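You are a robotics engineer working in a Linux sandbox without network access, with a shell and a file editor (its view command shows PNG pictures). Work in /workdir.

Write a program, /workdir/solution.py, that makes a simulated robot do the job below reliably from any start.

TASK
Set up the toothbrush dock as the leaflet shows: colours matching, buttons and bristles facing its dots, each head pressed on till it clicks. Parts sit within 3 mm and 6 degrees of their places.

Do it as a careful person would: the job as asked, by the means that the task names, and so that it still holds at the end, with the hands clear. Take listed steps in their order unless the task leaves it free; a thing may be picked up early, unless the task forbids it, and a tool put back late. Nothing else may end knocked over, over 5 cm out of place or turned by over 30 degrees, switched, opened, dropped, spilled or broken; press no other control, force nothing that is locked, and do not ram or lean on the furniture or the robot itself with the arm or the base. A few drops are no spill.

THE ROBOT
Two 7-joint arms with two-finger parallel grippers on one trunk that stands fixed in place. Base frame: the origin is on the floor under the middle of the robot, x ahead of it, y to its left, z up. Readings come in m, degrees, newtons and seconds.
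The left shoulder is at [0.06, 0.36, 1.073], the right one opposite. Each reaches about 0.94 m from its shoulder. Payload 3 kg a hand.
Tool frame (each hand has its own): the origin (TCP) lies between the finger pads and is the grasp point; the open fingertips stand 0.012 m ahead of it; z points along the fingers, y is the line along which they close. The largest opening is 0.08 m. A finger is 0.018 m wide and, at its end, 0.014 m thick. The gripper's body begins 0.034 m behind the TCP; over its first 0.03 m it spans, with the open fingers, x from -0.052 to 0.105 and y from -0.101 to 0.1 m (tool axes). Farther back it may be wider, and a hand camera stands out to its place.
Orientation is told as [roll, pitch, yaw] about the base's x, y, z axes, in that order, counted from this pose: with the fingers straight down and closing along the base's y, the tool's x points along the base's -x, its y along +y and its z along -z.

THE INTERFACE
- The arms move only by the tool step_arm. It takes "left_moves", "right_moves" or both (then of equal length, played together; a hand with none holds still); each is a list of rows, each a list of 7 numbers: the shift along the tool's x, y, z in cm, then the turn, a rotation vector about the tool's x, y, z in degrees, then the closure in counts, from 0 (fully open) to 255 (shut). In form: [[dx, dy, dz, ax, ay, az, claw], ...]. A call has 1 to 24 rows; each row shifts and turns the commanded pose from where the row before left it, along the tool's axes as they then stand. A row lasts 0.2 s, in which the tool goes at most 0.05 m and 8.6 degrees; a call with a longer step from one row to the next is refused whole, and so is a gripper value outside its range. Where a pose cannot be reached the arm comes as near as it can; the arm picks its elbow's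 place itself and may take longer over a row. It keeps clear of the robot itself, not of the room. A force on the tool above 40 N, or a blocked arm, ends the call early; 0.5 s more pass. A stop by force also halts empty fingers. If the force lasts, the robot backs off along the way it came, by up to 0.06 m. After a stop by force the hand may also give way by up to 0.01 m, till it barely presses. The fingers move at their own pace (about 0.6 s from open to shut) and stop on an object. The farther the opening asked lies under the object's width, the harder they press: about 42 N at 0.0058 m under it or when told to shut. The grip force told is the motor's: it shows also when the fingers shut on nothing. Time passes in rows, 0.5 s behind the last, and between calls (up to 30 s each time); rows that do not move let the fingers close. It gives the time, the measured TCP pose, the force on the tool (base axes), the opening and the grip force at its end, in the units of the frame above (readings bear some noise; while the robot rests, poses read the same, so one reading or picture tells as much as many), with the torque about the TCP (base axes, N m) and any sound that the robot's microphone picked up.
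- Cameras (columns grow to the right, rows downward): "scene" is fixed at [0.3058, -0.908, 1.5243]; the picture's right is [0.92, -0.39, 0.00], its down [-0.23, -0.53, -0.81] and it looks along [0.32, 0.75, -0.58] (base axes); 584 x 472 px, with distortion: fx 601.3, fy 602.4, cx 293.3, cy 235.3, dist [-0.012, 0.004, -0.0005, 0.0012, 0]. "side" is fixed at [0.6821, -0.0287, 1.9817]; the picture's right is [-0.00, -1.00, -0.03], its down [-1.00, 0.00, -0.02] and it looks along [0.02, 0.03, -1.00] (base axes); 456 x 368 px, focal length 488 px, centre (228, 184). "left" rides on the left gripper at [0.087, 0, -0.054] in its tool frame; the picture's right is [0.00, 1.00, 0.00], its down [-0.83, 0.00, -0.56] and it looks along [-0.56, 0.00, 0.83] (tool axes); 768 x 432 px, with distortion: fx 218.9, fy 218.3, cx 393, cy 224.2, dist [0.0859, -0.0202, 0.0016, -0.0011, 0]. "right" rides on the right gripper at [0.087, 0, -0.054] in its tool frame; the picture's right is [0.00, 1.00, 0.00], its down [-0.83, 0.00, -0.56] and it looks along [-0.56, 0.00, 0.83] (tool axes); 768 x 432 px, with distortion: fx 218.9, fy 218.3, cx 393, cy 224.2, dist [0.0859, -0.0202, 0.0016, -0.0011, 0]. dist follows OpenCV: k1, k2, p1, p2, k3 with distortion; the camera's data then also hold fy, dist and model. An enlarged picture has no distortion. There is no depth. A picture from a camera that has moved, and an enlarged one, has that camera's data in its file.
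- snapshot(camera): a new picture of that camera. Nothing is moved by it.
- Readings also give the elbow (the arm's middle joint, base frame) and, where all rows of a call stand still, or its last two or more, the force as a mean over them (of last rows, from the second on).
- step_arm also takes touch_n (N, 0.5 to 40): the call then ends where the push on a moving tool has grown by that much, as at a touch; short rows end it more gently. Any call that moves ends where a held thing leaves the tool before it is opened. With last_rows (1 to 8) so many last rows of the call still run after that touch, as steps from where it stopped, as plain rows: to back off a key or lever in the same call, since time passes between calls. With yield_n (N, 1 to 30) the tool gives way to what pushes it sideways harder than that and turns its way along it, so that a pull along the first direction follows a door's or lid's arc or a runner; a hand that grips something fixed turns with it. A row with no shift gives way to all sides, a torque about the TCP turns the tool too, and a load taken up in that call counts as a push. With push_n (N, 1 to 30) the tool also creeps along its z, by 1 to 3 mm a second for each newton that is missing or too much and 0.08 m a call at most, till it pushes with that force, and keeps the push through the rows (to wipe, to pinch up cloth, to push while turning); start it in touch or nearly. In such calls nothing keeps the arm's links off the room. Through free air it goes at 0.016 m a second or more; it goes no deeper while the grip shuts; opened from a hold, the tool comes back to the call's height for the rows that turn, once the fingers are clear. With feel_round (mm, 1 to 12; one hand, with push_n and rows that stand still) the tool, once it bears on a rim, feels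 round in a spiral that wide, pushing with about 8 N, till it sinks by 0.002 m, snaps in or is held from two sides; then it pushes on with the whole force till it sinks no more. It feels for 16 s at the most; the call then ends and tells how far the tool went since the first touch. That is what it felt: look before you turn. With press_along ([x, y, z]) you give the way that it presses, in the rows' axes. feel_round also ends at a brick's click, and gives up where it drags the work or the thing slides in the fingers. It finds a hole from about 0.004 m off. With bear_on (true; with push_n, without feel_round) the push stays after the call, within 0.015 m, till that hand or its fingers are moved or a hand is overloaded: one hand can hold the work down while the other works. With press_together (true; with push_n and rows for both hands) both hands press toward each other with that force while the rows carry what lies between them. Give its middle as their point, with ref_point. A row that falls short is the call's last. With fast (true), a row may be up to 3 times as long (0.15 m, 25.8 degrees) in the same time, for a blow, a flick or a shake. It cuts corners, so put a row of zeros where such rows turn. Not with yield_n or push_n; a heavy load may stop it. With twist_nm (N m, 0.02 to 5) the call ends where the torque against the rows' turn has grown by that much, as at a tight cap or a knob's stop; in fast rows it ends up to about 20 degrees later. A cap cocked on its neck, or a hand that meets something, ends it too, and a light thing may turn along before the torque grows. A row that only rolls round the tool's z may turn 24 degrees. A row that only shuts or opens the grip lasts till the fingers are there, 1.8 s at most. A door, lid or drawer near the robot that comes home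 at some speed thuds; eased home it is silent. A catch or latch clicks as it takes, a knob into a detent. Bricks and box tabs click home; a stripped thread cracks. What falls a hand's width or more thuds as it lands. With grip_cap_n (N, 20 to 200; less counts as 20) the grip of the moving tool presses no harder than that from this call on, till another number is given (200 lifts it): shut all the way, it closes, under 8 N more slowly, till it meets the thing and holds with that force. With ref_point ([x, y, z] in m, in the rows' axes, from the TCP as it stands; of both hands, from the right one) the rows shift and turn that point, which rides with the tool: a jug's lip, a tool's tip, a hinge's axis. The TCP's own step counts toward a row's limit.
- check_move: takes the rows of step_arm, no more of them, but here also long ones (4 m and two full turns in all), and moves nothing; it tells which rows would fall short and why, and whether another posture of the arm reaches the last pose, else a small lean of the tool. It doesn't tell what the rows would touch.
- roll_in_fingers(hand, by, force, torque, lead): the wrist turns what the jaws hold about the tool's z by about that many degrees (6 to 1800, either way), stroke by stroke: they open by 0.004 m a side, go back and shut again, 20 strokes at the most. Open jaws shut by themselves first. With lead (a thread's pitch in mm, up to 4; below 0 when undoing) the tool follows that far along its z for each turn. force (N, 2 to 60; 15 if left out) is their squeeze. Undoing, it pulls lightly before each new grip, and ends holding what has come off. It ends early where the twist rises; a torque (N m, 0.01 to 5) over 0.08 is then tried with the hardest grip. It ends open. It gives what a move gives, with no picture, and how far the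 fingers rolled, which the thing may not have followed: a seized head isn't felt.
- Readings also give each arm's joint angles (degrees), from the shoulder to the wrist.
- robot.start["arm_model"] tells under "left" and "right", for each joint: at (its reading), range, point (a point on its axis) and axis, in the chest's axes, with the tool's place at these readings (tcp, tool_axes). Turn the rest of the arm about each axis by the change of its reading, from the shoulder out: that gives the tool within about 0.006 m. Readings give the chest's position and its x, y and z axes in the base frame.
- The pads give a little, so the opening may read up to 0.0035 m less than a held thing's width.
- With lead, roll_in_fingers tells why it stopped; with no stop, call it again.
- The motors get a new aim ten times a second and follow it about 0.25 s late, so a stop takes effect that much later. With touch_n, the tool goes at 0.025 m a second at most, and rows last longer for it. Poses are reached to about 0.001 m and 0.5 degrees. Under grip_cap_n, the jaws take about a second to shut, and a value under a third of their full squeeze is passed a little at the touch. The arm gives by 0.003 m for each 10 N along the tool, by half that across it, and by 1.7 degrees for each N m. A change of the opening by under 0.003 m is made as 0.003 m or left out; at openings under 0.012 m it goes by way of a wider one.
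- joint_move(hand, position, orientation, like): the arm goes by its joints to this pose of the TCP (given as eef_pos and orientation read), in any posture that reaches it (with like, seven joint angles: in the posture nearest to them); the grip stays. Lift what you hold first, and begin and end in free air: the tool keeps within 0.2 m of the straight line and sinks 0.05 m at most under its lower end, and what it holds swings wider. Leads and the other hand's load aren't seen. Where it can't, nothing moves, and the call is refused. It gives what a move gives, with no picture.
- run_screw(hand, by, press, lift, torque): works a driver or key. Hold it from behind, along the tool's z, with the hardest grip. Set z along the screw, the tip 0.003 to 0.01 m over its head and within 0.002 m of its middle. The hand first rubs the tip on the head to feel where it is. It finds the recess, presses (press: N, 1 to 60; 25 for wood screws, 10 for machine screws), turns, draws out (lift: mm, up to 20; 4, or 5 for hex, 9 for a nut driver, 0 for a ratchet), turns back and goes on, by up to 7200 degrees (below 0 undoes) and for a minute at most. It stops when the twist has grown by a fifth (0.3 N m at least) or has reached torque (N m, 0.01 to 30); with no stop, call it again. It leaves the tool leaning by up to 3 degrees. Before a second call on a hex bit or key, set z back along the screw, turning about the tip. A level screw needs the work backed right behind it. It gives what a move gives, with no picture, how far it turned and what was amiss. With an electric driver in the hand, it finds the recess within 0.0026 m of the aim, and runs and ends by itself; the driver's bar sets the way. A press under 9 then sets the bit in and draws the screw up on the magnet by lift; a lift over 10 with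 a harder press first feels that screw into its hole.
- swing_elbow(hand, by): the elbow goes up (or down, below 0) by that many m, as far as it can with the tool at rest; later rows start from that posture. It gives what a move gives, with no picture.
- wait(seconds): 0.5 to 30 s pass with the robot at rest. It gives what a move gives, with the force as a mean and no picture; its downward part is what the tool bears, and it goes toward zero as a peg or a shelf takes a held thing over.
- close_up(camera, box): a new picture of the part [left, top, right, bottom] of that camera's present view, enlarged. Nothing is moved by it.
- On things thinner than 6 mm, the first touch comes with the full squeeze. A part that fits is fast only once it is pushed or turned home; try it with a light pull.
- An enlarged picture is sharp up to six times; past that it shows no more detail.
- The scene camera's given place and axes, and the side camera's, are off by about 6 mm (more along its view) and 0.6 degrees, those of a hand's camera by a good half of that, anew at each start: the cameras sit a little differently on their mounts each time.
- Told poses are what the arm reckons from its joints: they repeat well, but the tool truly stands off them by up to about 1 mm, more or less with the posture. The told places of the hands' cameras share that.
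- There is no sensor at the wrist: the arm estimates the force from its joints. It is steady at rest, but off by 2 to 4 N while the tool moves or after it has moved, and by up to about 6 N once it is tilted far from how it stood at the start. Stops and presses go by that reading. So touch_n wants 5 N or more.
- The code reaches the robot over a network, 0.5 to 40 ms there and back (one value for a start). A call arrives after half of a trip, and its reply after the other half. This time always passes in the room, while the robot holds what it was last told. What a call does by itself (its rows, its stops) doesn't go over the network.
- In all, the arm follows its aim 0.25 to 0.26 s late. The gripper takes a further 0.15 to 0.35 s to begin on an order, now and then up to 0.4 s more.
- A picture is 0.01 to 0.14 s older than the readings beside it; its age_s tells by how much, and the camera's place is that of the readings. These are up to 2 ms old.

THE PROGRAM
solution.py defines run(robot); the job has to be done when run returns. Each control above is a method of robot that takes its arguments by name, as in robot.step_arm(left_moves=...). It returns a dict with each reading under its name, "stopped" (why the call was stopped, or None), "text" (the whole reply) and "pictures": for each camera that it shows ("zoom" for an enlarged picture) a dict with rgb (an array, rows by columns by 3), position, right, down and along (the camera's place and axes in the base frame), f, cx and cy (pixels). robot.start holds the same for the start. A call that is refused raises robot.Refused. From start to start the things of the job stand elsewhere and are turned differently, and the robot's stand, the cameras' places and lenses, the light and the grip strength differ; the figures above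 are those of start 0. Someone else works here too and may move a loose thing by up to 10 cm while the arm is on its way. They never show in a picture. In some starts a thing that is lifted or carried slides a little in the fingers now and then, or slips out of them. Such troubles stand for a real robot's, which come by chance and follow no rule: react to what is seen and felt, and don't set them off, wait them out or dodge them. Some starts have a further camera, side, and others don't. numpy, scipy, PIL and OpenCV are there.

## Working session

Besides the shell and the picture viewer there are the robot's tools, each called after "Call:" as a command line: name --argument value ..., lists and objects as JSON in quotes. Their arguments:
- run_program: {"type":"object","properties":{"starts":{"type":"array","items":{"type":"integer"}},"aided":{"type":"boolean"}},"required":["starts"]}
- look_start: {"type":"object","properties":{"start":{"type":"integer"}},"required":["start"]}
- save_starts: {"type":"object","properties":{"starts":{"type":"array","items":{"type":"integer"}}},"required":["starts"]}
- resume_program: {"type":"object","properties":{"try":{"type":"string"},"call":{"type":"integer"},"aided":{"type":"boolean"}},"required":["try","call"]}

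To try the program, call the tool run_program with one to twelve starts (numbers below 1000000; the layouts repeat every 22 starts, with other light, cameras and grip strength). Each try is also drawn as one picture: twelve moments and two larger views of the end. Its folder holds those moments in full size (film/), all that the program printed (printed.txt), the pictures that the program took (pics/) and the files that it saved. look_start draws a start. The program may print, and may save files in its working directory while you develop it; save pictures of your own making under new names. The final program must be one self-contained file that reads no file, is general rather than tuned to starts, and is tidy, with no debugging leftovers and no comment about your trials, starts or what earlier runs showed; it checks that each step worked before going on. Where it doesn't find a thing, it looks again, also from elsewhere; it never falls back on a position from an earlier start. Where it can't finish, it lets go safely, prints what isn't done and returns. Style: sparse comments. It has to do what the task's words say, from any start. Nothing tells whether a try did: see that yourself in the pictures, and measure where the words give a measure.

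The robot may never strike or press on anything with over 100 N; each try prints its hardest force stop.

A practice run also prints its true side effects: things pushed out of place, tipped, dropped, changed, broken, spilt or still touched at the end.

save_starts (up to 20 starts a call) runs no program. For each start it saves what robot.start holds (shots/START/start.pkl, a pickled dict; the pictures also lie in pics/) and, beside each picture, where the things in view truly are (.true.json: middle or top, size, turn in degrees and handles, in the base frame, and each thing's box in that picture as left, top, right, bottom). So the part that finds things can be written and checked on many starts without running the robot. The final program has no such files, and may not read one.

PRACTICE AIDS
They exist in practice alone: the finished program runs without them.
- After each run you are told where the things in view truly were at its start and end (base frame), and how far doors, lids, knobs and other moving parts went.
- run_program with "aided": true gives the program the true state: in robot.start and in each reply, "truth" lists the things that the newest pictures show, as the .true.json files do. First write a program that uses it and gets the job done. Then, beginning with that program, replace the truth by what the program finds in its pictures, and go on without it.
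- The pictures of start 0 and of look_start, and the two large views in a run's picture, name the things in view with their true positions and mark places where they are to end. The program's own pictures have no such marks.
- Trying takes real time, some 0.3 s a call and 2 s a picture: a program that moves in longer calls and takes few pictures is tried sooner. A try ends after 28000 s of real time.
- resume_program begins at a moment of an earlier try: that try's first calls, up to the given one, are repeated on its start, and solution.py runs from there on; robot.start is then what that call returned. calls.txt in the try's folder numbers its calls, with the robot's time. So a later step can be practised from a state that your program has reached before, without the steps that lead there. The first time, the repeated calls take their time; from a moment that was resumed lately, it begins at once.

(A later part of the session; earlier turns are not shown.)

```bash
cd /workdir && ls -la . src && cat mk.sh && wc -l src/*.py && cat src/a_base.py
```

```text
.:
total 288
drwxr-xr-x  9 agent agent  4096 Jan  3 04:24 .
drwxr-xr-x 22 root  root   4096 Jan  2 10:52 ..
-rw-r--r--  1 agent agent  4301 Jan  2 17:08 cal0.py
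-rw-r--r--  1 agent agent   359 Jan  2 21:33 data.py
-rw-r--r--  1 agent agent  7682 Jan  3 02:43 dev.py
-rw-r--r--  1 agent agent  5564 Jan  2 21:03 e1.py
-rw-r--r--  1 agent agent  1066 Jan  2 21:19 e2.py
-rw-r--r--  1 agent agent  2491 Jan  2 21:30 e3.py
-rw-r--r--  1 agent agent   265 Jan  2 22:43 ed.py
-rwxr-xr-x  1 agent agent   247 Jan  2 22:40 lg.sh
-rw-r--r--  1 agent agent  3190 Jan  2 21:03 lib0.py
-rw-r--r--  1 agent agent     0 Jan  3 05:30 log.txt
-rw-r--r--  1 agent agent  1189 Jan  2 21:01 m1.py
-rwxr-xr-x  1 agent agent   152 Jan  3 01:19 mk.sh
-rw-r--r--  1 agent agent   842 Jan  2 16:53 mont.py
-rw-r--r--  1 agent agent  2125 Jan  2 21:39 mounts.pkl
-rw-r--r--  1 agent agent  4069 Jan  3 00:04 off.py
drwxr-xr-x  2 agent agent  4096 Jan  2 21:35 pics
drwxr-xr-x 70 agent agent  4096 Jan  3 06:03 runs
drwxr-xr-x 42 agent agent  4096 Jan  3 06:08 shots
-rw-r--r--  1 agent agent 85811 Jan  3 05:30 solution.py
drwxr-xr-x  2 agent agent  4096 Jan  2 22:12 src
drwxr-xr-x  2 agent agent  4096 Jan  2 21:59 src_old
drwxr-xr-x  2 agent agent  4096 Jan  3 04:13 src_v2
-rw-r--r--  1 agent agent  2348 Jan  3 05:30 stage.py
drwxr-xr-x  3 agent agent  4096 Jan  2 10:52 start0
-rw-r--r--  1 agent agent  1989 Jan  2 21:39 t1.py
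-rw-r--r--  1 agent agent  1647 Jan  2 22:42 t10.py
-rw-r--r--  1 agent agent   713 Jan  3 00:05 t11.py
-rw-r--r--  1 agent agent  1400 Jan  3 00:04 t12.py
-rw-r--r--  1 agent agent  2146 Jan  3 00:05 t13.py
-rw-r--r--  1 agent agent  1607 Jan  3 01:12 t14.py
-rw-r--r--  1 agent agent  1299 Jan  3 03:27 t15.py
-rw-r--r--  1 agent agent   538 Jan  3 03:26 t16.py
-rw-r--r--  1 agent agent   855 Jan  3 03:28 t17.py
-rw-r--r--  1 agent agent  2551 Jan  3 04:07 t18.py
-rw-r--r--  1 agent agent  1538 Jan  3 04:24 t18b.py
-rw-r--r--  1 agent agent  2406 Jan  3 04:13 t19.py
-rw-r--r--  1 agent agent   685 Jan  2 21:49 t2.py
-rw-r--r--  1 agent agent  1090 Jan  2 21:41 t3.py
-rw-r--r--  1 agent agent  1206 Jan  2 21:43 t4.py
-rw-r--r--  1 agent agent  1065 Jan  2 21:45 t5.py
-rw-r--r--  1 agent agent   851 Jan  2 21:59 t6.py
-rw-r--r--  1 agent agent   791 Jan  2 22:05 t7.py
-rw-r--r--  1 agent agent  3342 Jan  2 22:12 t8.py
-rw-r--r--  1 agent agent  1146 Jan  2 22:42 t9.py
-rw-r--r--  1 agent agent  1205 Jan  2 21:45 th.txt
-rw-r--r--  1 agent agent  4168 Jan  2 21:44 tune.py
-rw-r--r--  1 agent agent   894 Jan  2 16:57 vis0.py

src:
total 92
drwxr-xr-x 2 agent agent  4096 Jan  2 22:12 .
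drwxr-xr-x 9 agent agent  4096 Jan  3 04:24 ..
-rw-r--r-- 1 agent agent  9381 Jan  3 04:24 a_base.py
-rw-r--r-- 1 agent agent  6731 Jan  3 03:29 b_shapes.py
-rw-r--r-- 1 agent agent 12642 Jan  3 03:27 c_vision.py
-rw-r--r-- 1 agent agent 15235 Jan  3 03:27 d_scene.py
-rw-r--r-- 1 agent agent 12035 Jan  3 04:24 e_plan.py
-rw-r--r-- 1 agent agent 19757 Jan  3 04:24 f_job.py
#!/bin/bash
cd /workdir; cat src/[a-z]_*.py > solution.py
[ "$1" = dev ] && cat dev.py >> solution.py
python3 -c "import solution" && wc -l solution.py
  237 src/a_base.py
  119 src/b_shapes.py
  252 src/c_vision.py
  280 src/d_scene.py
  209 src/e_plan.py
  424 src/f_job.py
 1521 total
"""Sets up the toothbrush dock: handles, marker rings, brush heads, then the sand timer.

Poses are 4x4 matrices in metres. A part's frame has its origin in the foot, z along
its axis and x towards its button or bristles. The dock's frame lies in the mouth of
the middle hole, with x towards the dots and y towards the timer's hole.
"""
import collections
import contextlib
import copy
import itertools
import re

import cv2
import numpy as np
from scipy.ndimage import gaussian_filter1d, maximum_filter1d
from scipy.optimize import least_squares
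from scipy.spatial import ConvexHull, cKDTree
from scipy.spatial.transform import Rotation

MM = 0.001
X, Y, Z = np.eye(3)
FINGERS_DOWN = np.diag([-1.0, 1.0, -1.0])
CAMERA_PLACE = np.array([0.087, 0.0, -0.054])


class Trouble(Exception):
    """A step did not work out and may be tried again."""


def turn(axis, degrees):
    return cv2.Rodrigues(np.radians(degrees) * np.asarray(axis, float))[0]


def pose(place=(0, 0, 0), axes=np.eye(3)):
    T = np.eye(4)
    T[:3, :3], T[:3, 3] = axes, place
    return T


def inverse(T):
    return pose(-T[:3, 3] @ T[:3, :3], T[:3, :3].T)


def apply(T, points):
    return np.asarray(points) @ T[:3, :3].T + T[:3, 3]


def raised(T, by):
    return pose(by * Z) @ T


def level_with(T, other):
    return raised(T, other[2, 3] - T[2, 3])


def unit(v):
    return v / np.maximum(np.linalg.norm(v, axis=-1, keepdims=True), 1e-12)


def wrap(degrees):
    return (degrees + 180) % 360 - 180


def bearing(v):
    return float(np.degrees(np.arctan2(v[1], v[0])))


def angle(a, b):
    return float(np.degrees(np.arccos(np.clip(unit(a) @ unit(b), -1, 1))))


def gap(A, B):
    """Distance and angle between two poses."""
    cosine = (np.trace(A[:3, :3].T @ B[:3, :3]) - 1) / 2
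    return np.linalg.norm(A[:3, 3] - B[:3, 3]), float(np.degrees(np.arccos(np.clip(cosine, -1, 1))))


def near(A, B, metres, degrees):
    distance, turned_by = gap(A, B)
    return distance < metres and turned_by < degrees


def swing(a, b):
    """Rotation vector, in degrees, that takes direction a to b the shortest way."""
    return unit(np.cross(a, b)) * angle(a, b)


def excess(value, limit, scale):
    return (np.maximum(value - limit, 0) / scale) ** 2


def shortfall(value, wanted, scale):
    return excess(wanted, value, scale)


def hand_axes(heading, tilt=0.0):
    """The camera trails the heading; a tilt points the fingers along the heading."""
    return turn(Z, heading) @ turn(Y, -tilt) @ FINGERS_DOWN


def told_camera(picture):
    u, _, vt = np.linalg.svd(np.array([picture[k] for k in ("right", "down", "along")]).T)
    return pose(picture["position"], u @ vt)


class Arm:
    def __init__(self, robot, name):
        self.robot, self.name = robot, name
        self.side = 1 if name == "left" else -1
        joint = robot.start["arm_model"][name]["point"][0]
        self.shoulder = np.array(robot.start["chest position"]) + joint
        self.load = self.held = self.gripped = None
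        self.clicked = False
        self.read(robot.start)
        self.aim, self.opening = self.pose, self.width
        self.lens = robot.snapshot(camera=name)["pictures"][name]
        self.camera = inverse(self.pose) @ told_camera(self.lens)
        self.mount, self.gains = np.zeros(6), np.ones(3, np.float32)
        self.rest = pose((0.45, 0.38 * self.side, 1.08), hand_axes(0))
        self.table = None

    @property
    def body(self):
        """Points of the hand and of what it holds, in the tool's frame."""
        return HAND.cloud if self.load is None else np.vstack([HAND.cloud, apply(self.held, self.load.shape.cloud)])

    def read(self, reply):
        told = Rotation.from_euler("xyz", reply[self.name + "_orientation"], degrees=True)
        self.pose = pose(reply[self.name + "_eef_pos"], told.as_matrix() @ FINGERS_DOWN)
        self.width = reply[self.name + "_grip_width"]
        self.force = np.array(reply[self.name + "_force"])
        self.joints = reply[self.name + "_joint angles"]
        self.clicked |= bool(re.search("heard.*(snap|click)", reply["text"]))
        if self.load:
            self.load.pose = self.pose @ self.held

    def twist(self, T):
        """Degrees from the middle of the wrist's range, and the heading at that middle."""
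        R, away = T[..., :3, :3] @ FINGERS_DOWN, T[..., :3, 3] - self.shoulder
        heading = np.degrees(np.arctan2(R[..., 1, 0] - R[..., 0, 1], R[..., 0, 0] + R[..., 1, 1]))
        middle = np.degrees(np.arctan2(away[..., 1], away[..., 0])) - 45 * self.side
        return wrap(heading - middle), middle

    def wrist(self, T):
        along, flange = T[..., :3, 2], T[..., :3, 3] - 0.207 * T[..., :3, 2]
        back = self.shoulder - flange
        return flange + 0.088 * unit(back - along * (back * along).sum(-1, keepdims=True))

    def forearm(self, T):
        wrist = self.wrist(T)
        return wrist + np.outer([0, 0.05, 0.1, 0.15, 0.2], unit(self.shoulder + 0.1 * Z - wrist))

    def strain(self, T):
        """A cost that grows towards the limits of the arm and is endless beyond them."""
        stretch = np.linalg.norm(self.wrist(T) - self.shoulder, axis=-1)
        tilt = np.degrees(np.arccos(np.clip(-T[..., 2, 2], -1, 1)))
        twist = np.abs(self.twist(T)[0]) + np.maximum(tilt - 25, 0)
        cost = excess(stretch, 0.67, 0.03) + excess(twist, 135, 18) + excess(tilt, 40, 15)
        return np.where((stretch > 0.715) | (twist > 160) | (tilt > 63), np.inf, cost)

    def split(self, T):
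        return np.r_[T[:3, 3], swing(-Z, T[:3, 2]), sum(self.twist(T))]

    def between(self, A, B, step, swivel):
        a, b = self.split(A), self.split(B)
        degrees = np.linalg.norm(b[3:6] - a[3:6]) + abs(b[6] - a[6])
        n = max(1, int(np.ceil(max(np.linalg.norm(b[:3] - a[:3]) / step, degrees / swivel))))
        return [pose(q[:3], turn(q[3:6], 1) @ hand_axes(q[6])) for q in np.linspace(a, b, n + 1)[1:]]

    def path(self, goals, step, swivel):
        return [T for A, B in zip(goals, goals[1:]) for T in self.between(A, B, step, swivel)]

    def rows(self, poses):
        claw = int(np.clip(round(255 * (1 - self.opening / 0.08)), 0, 255))
        steps = [inverse(A) @ B for A, B in zip([self.aim] + poses, poses)]
        return [[*(100 * D[:3, 3]).tolist(), *Rotation.from_matrix(D[:3, :3]).as_rotvec(degrees=True).tolist(), claw]
                for D in steps]

    def play(self, poses, **options):
        """Runs the poses as rows; tells whether they all ran."""
        for i in range(0, len(poses), 24):
            batch = poses[i:i + 24]
            try:
                reply = self.robot.step_arm(**{self.name + "_moves": self.rows(batch)}, **options)
            except self.robot.Refused as refusal:
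                raise Trouble(f"a move was refused: {refusal}") from refusal
            self.read(reply)
            passed = self.path([self.aim, *batch], 0.2 * MM, 1) if reply["stopped"] else batch[-1:]
            self.aim = min(passed, key=lambda T: np.dot(gap(T, self.pose), (1, MM)))
            if self.load and self.width < 2.5 * MM:
                lost, self.load = self.load, None
                raise Trouble(f"the {lost} slipped out")
            if reply["stopped"]:
                return False
        return True

    def move(self, *goals, step=0.03, **options):
        poses = self.path([self.aim, *goals], step, 7.5)
        return self.play(poses + poses[-1:], **options)

    def reach(self, T, **options):
        """A short move that makes up for the offset between aim and pose."""
        return self.move(T @ inverse(self.pose) @ self.aim, **options)

    def lower(self, T, touch=7):
        """Goes down to the pose or to a touch, and gives the height that is left."""
        for attempt in range(4):
            before = self.pose[2, 3]
            if self.reach(T, step=0.006, touch_n=touch) or (attempt and before - self.pose[2, 3] < 1.5 * MM):
                break
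        return self.pose[2, 3] - T[2, 3]

    def raise_elbow(self):
        """Keeps the elbow from wandering out sideways over many moves."""
        if abs(self.joints[2]) > 20:
            with contextlib.suppress(self.robot.Refused):
                self.read(self.robot.swing_elbow(hand=self.name, by=0.3))

    def grip(self, opening):
        self.opening = opening
        self.play([self.aim])

    def look(self, points=None):
        """An enlarged picture round the points, or a wide one."""
        lens = self.lens
        size = np.array(lens["rgb"].shape[1::-1])
        middle, half = size * [0.51, 0.47], size / 3
        if points is not None:
            local = apply(inverse(self.pose @ self.camera), points)
            local[:, 2] = np.maximum(local[:, 2], 0.6 * np.linalg.norm(local[:, :2], axis=1))
            matrix = np.array([[lens["f"], 0, lens["cx"]], [0, lens.get("fy", lens["f"]), lens["cy"]], [0, 0, 1]])
            pixels = cv2.projectPoints(local, np.zeros(3), np.zeros(3), matrix, np.array(lens.get("dist", np.zeros(5))))[0]
            low, high = pixels.min((0, 1)), pixels.max((0, 1))
            middle, half = (low + high) / 2, np.clip((high - low) / 2 + 9, size / 14, size / 2)
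        middle = np.clip(middle, half, size - half)
        frame = [int(v) for v in (*(middle - half), *(middle + half))]
        return View(self, self.robot.close_up(camera=self.name, box=frame)["pictures"]["zoom"])
```

```bash
cd /workdir && cat src/f_job.py
```

```text
STEPS = ([("handle", hole) for hole in range(4)] + [(kind, hole) for kind in ("ring", "head") for hole in (3, 2, 1, 0)]
         + [("timer", 4)])
# Heights over the seat in millimetres: of the rim, of a free way in, and below which the part counts as in.
ENTRIES = {"handle": (22, 0, 9), "timer": (22, 0, 9), "ring": (8, 0, 2.5), "head": (21, 12, 18)}
IN_HAND = {"handle": (1, 0.4, 0.6, 0.5, 1, 0.3), "timer": (1, 0.4, 0.6, 0.5, 1, 0.3),
           "ring": (1, 0.4, 0.1, 0.2, 0.2, 0.2), "head": (1, 0.4, 0.6, 0.7, 1.5, 3)}
# How much better a part has to fit elsewhere in the fingers to count as having slid.
SLIDE_MARGINS = {"handle": 0.02, "timer": 0.05, "ring": 0.16, "head": 0.14}
# The hands' x, y, heading and tilt for each round of looking over the table.
SURVEYS = [[(0.66, 0.36, 0, -15), (0.66, 0.2, 0, -15), (0.62, 0, 0, -15),
            (0.62, -0.05, 0, -15), (0.66, -0.3, 0, -15), (0.66, -0.56, 0, -15)],
           [(0.7, 0.3, 0, -30), (0.68, 0.08, -100, -20), (0.68, -0.12, 100, -20), (0.7, -0.42, 0, -30)],
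           [(0.56, 0.3, 0, 0), (0.66, 0.1, -160, -10), (0.66, -0.2, 160, -10), (0.56, -0.42, 0, 0)]]


class Job:
    def __init__(self, robot):
        self.arms = [Arm(robot, "left"), Arm(robot, "right")]
        self.scene = Scene()

    @property
    def holder(self):
        return next((arm for arm in self.arms if arm.load), None)

    def follow(self, arm, goal):
        if not arm.move(*Space(self.scene, [arm.load]).route(arm, goal)):
            raise Trouble(f"the {arm.name} hand was stopped on its way")
        arm.raise_elbow()
        if not near(arm.pose, goal, 0.004, 1.5):
            arm.aim = arm.pose
            arm.move(goal)
        if not near(arm.pose, goal, 0.015, 5):
            arm.aim = arm.pose
            raise Trouble(f"the {arm.name} hand does not get there")

    def park(self, arm):
        if gap(arm.aim, arm.rest)[0] > 0.01:
            self.follow(arm, arm.rest)

    def travel(self, arm, goal):
        for other in self.arms:
            if other is not arm:
                self.park(other)
        self.follow(arm, goal)

    def hover(self, arm, T):
        self.travel(arm, Space(self.scene, [arm.load]).above(T, arm.body))

    def view_from(self, arm, T, points=None):
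        """Looks from there, or from as near as the arm gets with ease."""
        for _ in range(20):
            if arm.strain(T) > 0.6:
                T = pose(0.01 * unit((arm.shoulder - T[:3, 3]) * (1, 1, 0))) @ T
        self.hover(arm, T)
        return arm.look(points)

    def look_round(self, places):
        views = []
        for x, y, heading, tilt in places:
            arm = self.arms[int(y < 0)]
            if arm.load is None and arm.opening < 0.08:
                self.hover(arm, raised(arm.aim, max(1.0 - arm.aim[2, 3], 0)))
                arm.grip(0.08)
            views.append(self.view_from(arm, pose((x, y, 1.07), hand_axes(heading, tilt))))
        return views

    def calibrate(self, arm):
        dock, views = self.scene.dock.pose, []
        place = (min(dock[0, 3] - 0.07, 0.66), dock[1, 3] + 0.04 * arm.side, dock[2, 3] + 0.18)
        for heading, tilt in ((0, -20), (0, 25), (-120 * arm.side, 0), (45 * arm.side, 0)):
            views.append(self.view_from(arm, pose(place, hand_axes(heading, tilt)), self.scene.dock.points))
        for spread in ((5, 5, 4, 0.5, 0.5, 1.5), (1, 1, 1, 0.3, 0.3, 0.5)):
            fits = [Fit(DOCK_FACE, dock, [view], spread) for view in views]
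            dock, misfit = calibrate(arm, fits, dock)
        if misfit > 0.8 or min(fit.support for fit in fits) < 0.45:
            arm.mount = np.zeros(6)
            raise Trouble("the views of the dock do not agree")
        self.scene.dock.pose, arm.table = dock, dock[2, 3] - DOCK_HEIGHT

    def survey(self):
        """Finds all things anew, from further places as long as some are missing."""
        scene, views = self.scene, []
        carried = [arm.load for arm in self.arms]
        for places, least in zip(SURVEYS, (0.52, 0.48, 0.4)):
            views += self.look_round(places)
            for arm in self.arms:
                scene.balance(arm, views)
            try:
                scene.read_dock(views)
                for arm in self.arms[::-1]:
                    if arm.table is None:
                        self.calibrate(arm)
                scene.table = np.mean([arm.table for arm in self.arms])
                for arm in self.arms:
                    arm.mount[:3] += (arm.table - scene.table) * arm.camera[2, :3]
                    arm.table = scene.table
                scene.dock.pose[2, 3] = scene.table + DOCK_HEIGHT
                scene.read_table(views)
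            except Trouble:
                if places is SURVEYS[-1]:
                    raise
                continue
            scene.read_parts(views, least, carried)
            if all(part.pose is not None for part in scene.parts):
                return

    def locate(self, arm, part):
        """Takes a close look at a part that should lie below the hand."""
        view = arm.look(part.points)
        if part.kind == "dock":
            fit = self.scene.fit_dock(part.pose, [view], 3)
        else:
            fit = self.scene.fit(part, part.pose, [view], 2.5, 0.7)
            if fit.quality < 0.7:
                askew = self.scene.fit(part, part.pose, [view], 4, 3, 7)
                fit = askew if askew.quality > fit.quality + 0.12 else fit
        if fit.quality < 0.45:
            part.not_at.append(part.middle)
            raise Trouble(f"the {part} is not where it was")
        part.adopt(fit)

    def pick(self, part, goals):
        """Takes the part in a way that suits one of the goals and gives that choice, or None if there is no way."""
        for looks in range(6):
            choice = choose(self.scene, self.arms, part, goals)
            if choice is None:
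                return None
            arm, take = choice.arm, choice.start @ choice.grasp.hand
            if looks and near(level_with(take, arm.aim), arm.aim, 0.012, 25) and (part.front_known or not part.upright):
                break
            self.hover(arm, take)
            arm.grip(choice.grasp.opening)
            self.locate(arm, part)
            if not part.front_known and part.upright:
                part.pose = part.pose @ pose(axes=turn(Z, 110))
        else:
            raise Trouble(f"no clear view of the {part}")
        part.pose = choice.start
        if arm.opening != choice.grasp.opening:
            arm.grip(choice.grasp.opening)
        arm.reach(level_with(take, arm.pose))
        arm.lower(raised(take, 0.012))
        if arm.lower(take) < 2.5 * MM:
            arm.grip(0)
            if -4.5 * MM < arm.width - choice.grasp.width < 3 * MM:
                arm.load, arm.held, part.hole = part, inverse(arm.pose) @ part.pose, None
                arm.held[1, 3] -= apply(arm.held, choice.grasp.hand[:3, 3])[1]
                if part.kind == "dock":
                    # The walls of its holes set the dock square to the fingers.
                    arm.held = pose(axes=turn(swing(arm.held[:3, 2], -Z), 1)) @ arm.held
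                arm.gripped = arm.held
                arm.move(raised(arm.aim, 0.024), step=0.008)
                return choice
            if arm.width < 0.7 * choice.grasp.width:
                part.not_at.append(part.middle)
            arm.grip(choice.grasp.opening)
        part.failed_grasps.append(take)
        raise Trouble(f"the {part} was not gripped")

    def fit_load(self, arm, view):
        """Finds how the part sits in the fingers, also after it has slid."""
        part, T = arm.load, view.hand @ arm.gripped
        screens, spread = self.scene.screens(part, T), IN_HAND[part.kind]
        best = unmoved = Fit(part.shape, T, [view], spread, part.hue, view.hand, screens)
        for pivots in ((0,), (9, -9)):
            for slide, pivot in itertools.product((0, 4, 9, 15, 23, -5), pivots):
                guess = raised(view.hand @ pose(axes=turn(Y, pivot)) @ arm.gripped, -slide * MM)
                fit = Fit(part.shape, guess, [view], (1.2, 0.6, 2.2, 1, 3.5, spread[5]), part.hue, view.hand, screens)
                if fit.quality > max(best.quality, unmoved.quality + SLIDE_MARGINS[part.kind]):
                    best = fit
            if best.quality > 0.7:
                break
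        if best.quality < 0.35:
            raise Trouble(f"the {part} cannot be made out in the fingers")
        part.pose = (with_front(part, best) if part.front_known else best).pose
        arm.held = inverse(view.hand) @ part.pose
        if best is not unmoved or part.kind == "handle":
            arm.gripped = arm.held

    def fit_seat(self, kind, hole, view):
        scene = self.scene
        if kind in SEAT_HEIGHTS:
            handle = scene.occupant("handle", hole)
            screens = scene.screens(handle, handle.pose)
            fit = Fit(handle.shape, handle.pose, [view], (1.5, 1.5, 0.01, 0.01, 0.01, 0.01), handle.hue, None, screens)
            if fit.support < 0.45:
                raise Trouble(f"the {handle} is not where it was")
            handle.pose = fit.pose
        else:
            fit = scene.fit_dock(scene.dock.pose, [view], 1.5)
            if fit.support < 0.45:
                raise Trouble("the dock is not where it was")
            scene.move_dock(fit.pose)

    def look_at_seat(self, arm, part, hole):
        wide, deep = (0.012, 0.025) if part.kind in SEAT_HEIGHTS else (0.04, 0)
        around = apply(self.scene.seat(part.kind, hole), box((-wide, wide), (-wide, wide), (-deep, 0.025)))
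        return arm.look(np.vstack([part.points, around]))

    def press(self, arm):
        """Pushes the held head down in small steps until it clicks."""
        unloaded, start = arm.force[2], arm.pose[2, 3]
        while not arm.clicked and arm.force[2] - unloaded < 32 and start - arm.aim[2, 3] < 0.055:
            if not arm.move(raised(arm.aim, -2.5 * MM)):
                break
        arm.move(level_with(arm.aim, arm.pose))
        return arm.clicked

    def release(self, arm, opening):
        arm.load = None
        arm.grip(opening)
        self.hover(arm, arm.aim)

    def insert(self, arm, hole, choice):
        """Seats the held part. A handle or head that had been lying is only stood there, to be taken anew."""
        scene, part = self.scene, arm.load
        loosely = part.kind in ("handle", "head") and choice.start[2, 2] < 0.9
        rim, free, inside = np.array(ENTRIES[part.kind]) * MM
        spin = pose(axes=scene.seat(part.kind, hole)[:3, :3].T @ choice.goal[:3, :3])

        def target(height):
            return raised(scene.seat(part.kind, hole) @ spin, height) @ inverse(arm.held)

        def line_up():
            view = self.look_at_seat(arm, part, hole)
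            self.fit_load(arm, view)
            self.fit_seat(part.kind, hole, view)
            room = Space(scene, [part, *scene.hosts(part.pose)]).crowding(target(0), arm.width, arm.width + 3 * MM)
            if np.isinf(room + arm.strain(target(0))):
                raise Trouble(f"the {part} sits badly in the fingers")

        self.hover(arm, target(0))
        line_up()
        arm.reach(level_with(target(0), arm.pose))
        for shift in ((0, 0), (0, 0), (1, 0), (-1, 0), (0, 1), (0, -1), (2, 0), (-2, 0)):
            if arm.lower(target(rim + 5 * MM)) > 3 * MM:
                raise Trouble(f"the {part} met something on its way down")
            line_up()
            aside = pose(np.r_[1.2 * MM * arm.pose[:2, :2] @ shift, 0])
            arm.reach(aside @ target(rim + 3 * MM))
            arm.clicked = False
            height = free + arm.lower(aside @ target(free), 6)
            if height < inside and (part.kind != "head" or loosely or self.press(arm)):
                break
            if abs(height - rim) < 4 * MM:
                # A touch on the rim tells the part's true height in the fingers.
                arm.gripped = arm.held = inverse(arm.pose) @ raised(part.pose, rim - height)
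            arm.move(raised(arm.aim, max(target(rim + 6 * MM)[2, 3] - arm.pose[2, 3], 0)), step=0.006)
        else:
            raise Trouble(f"the {part} does not go in")
        self.release(arm, choice.grasp.opening)
        if loosely:
            self.locate(arm, part)
        else:
            self.verify(arm, part, hole)

    def verify(self, arm, part, hole):
        """Looks whether a part that was let go sits as it should."""
        scene = self.scene
        part.pose = scene.seat(part.kind, hole)
        for _ in range(2):
            view = self.look_at_seat(arm, part, hole)
            self.fit_seat(part.kind, hole, view)
            seat = scene.seat(part.kind, hole)
            seated, high = (scene.fit(part, raised(seat, up), [view], 0.7, 0.5) for up in (0, 8 * MM))
            fit = high if high.quality > seated.quality + 0.08 else seated
            if fit.front_known:
                break
            self.hover(arm, seat @ pose(0.15 * Z, hand_axes(180)))
        part.pose, part.front_known = fit.pose, fit.front_known
        facing = part.kind != "handle" or (fit.front_known and angle(fit.pose[:3, 0], seat[:3, 0]) < 3.5)
        if fit.quality < 0.35 or gap(fit.pose, seat)[0] > 2.8 * MM or not facing:
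            raise Trouble(f"the {part} does not sit right")
        part.hole, part.pose = hole, pose((*fit.pose[:2, 3], seat[2, 3]), seat[:3, :3])

    def put_down(self, arm, goals):
        """Stands the held part on the best of these poses."""
        part = arm.load
        if not goals:
            raise Trouble(f"there is no room for the {part}")
        grasp = Grasp(0, inverse(arm.held), arm.width, arm.width + 0.014)
        costs = Space(self.scene, [part]).costs([arm], part, goals, grasp, True)[0] + np.arange(len(goals)) / 30
        goal = goals[costs.argmin()]
        if np.isinf(costs.min()):
            level = pose(goal[:3, 3], hand_axes(arm.twist(goal)[1])) @ arm.held
            goal = raised(level, goal[2, 3] - apply(level, part.shape.cloud)[:, 2].min())
        self.hover(arm, goal @ grasp.hand)
        if part.kind != "dock":
            with contextlib.suppress(Trouble):
                self.fit_load(arm, arm.look(part.points))
        target = goal @ inverse(arm.held)
        arm.reach(level_with(target, arm.pose))
        if arm.lower(raised(target, -0.001), 15 if part.kind == "dock" else 5) > 0.008:
            raise Trouble(f"something is in the way of the {part}")
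        self.release(arm, grasp.opening if part.kind != "dock" else GRIPS["dock"][2] * MM)
        part.pose = goal
        self.locate(arm, part)

    def shift(self, part, goals):
        """Brings the part to one of the goals, and tells whether there was a way."""
        choice = self.pick(part, goals)
        if choice:
            self.put_down(choice.arm, [choice.goal] + goals)
        return choice is not None

    def set_aside(self, part):
        return self.shift(part, standing_places(self.scene, self.arms, part))

    def make_way(self, part, goals):
        """Moves a part that cannot be taken to its goals to a better place, or else a neighbour of it."""
        scene = self.scene
        if not part.upright:
            if self.set_aside(part):
                return
            goals = handy_places(scene, self.arms, part, goals + standing_places(scene, self.arms, part))
            if self.shift(part, goals):
                return
        loose = [p for p in scene.parts if p is not part and p.hole is None and p.pose is not None]
        nearest = sorted(loose, key=lambda p: np.linalg.norm(p.middle - part.middle))[:4]
        for group in itertools.chain(*(itertools.combinations(nearest, n) for n in (1, 2))):
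            if choose(scene, self.arms, part, goals, group) and self.set_aside(group[0]):
                return
        if not any(self.set_aside(p) for p in [part, *nearest[:2]]):
            raise Trouble(f"there is no way to take the {part}")

    def place_dock(self):
        scene = self.scene
        goals = dock_places(scene, self.arms)
        if not goals or any(near(scene.dock.pose, T, 0.015, 10) for T in goals[:5]):
            return
        choice = self.pick(scene.dock, goals[:1]) or self.pick(scene.dock, goals)
        if choice:
            self.put_down(choice.arm, [choice.goal])

    def install(self, kind, hole):
        scene = self.scene
        for _ in range(6):
            parts = [p for p in scene.parts if p.kind == kind and p.hole is None and p.pose is not None
                     and (p.colour is None or p.colour == scene.colours[hole])]
            if not parts:
                raise Trouble(f"a {kind} is missing")
            seat = scene.seat(kind, hole)
            for part in parts:
                if kind == "head" and gap(part.pose, seat)[0] < 4 * MM:
                    # It has clicked on, so a pull would lift the handle with it.
                    part.hole = hole
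                    return
            for part in sorted(parts, key=lambda p: (not p.upright, np.linalg.norm(p.middle - seat[:3, 3]))):
                goals = [seat] if kind in ("handle", "head") and part.upright else spun(seat)
                choice = self.pick(part, goals)
                if choice:
                    self.insert(choice.arm, hole, choice)
                    break
            else:
                self.make_way(part, goals)
            if part.hole is not None:
                return
        raise Trouble(f"no {kind} can be brought to its place")

    def empty_hands(self):
        arm = self.holder
        if arm is None:
            return
        arm.grip(0)
        if arm.load.kind == "dock":
            return self.put_down(arm, dock_places(self.scene, self.arms))
        with contextlib.suppress(Trouble):
            self.fit_load(arm, arm.look(arm.load.points))
        self.put_down(arm, standing_places(self.scene, self.arms, arm.load))

    def recover(self):
        """Frees the hands and looks over the table again."""
        with contextlib.suppress(Trouble):
            self.empty_hands()
        if self.holder is None or self.holder.load.kind != "dock":
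            self.survey()
        self.empty_hands()

    def persist(self, step, *arguments):
        for attempt in range(7):
            try:
                if attempt:
                    self.recover()
                return step(*arguments)
            except Trouble as trouble:
                print(f"Trouble: {trouble}.")
        raise Trouble("giving up")

    def undone(self):
        return [(kind, hole) for kind, hole in STEPS if not self.scene.occupant(kind, hole)]

    def work(self):
        for arm in self.arms:
            x, y, z = arm.aim[:3, 3]
            arm.move(pose((x, np.clip(y, -0.45, 0.45), z), arm.aim[:3, :3]))
        self.persist(self.survey)
        self.persist(self.place_dock)
        for kind, hole in STEPS:
            self.persist(self.install, kind, hole)

    def withdraw(self):
        with contextlib.suppress(Trouble):
            self.empty_hands()
        for arm in self.arms:
            with contextlib.suppress(Trouble):
                if arm.load:
                    arm.lower(raised(arm.pose, self.scene.table - arm.load.points[:, 2].min()), 15)
                    self.release(arm, min(arm.width + 0.012, 0.08))
        for arm in self.arms:
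            with contextlib.suppress(Trouble):
                self.park(arm)


def run(robot):
    job = Job(robot)
    try:
        job.work()
    except Exception as error:
        print(f"Stopped: {error}.")
    job.withdraw()
    missing = ", ".join(f"{kind} at hole {hole + 1}" for kind, hole in job.undone())
    print(f"Not done: {missing}." if missing else "The dock is set up.")
```

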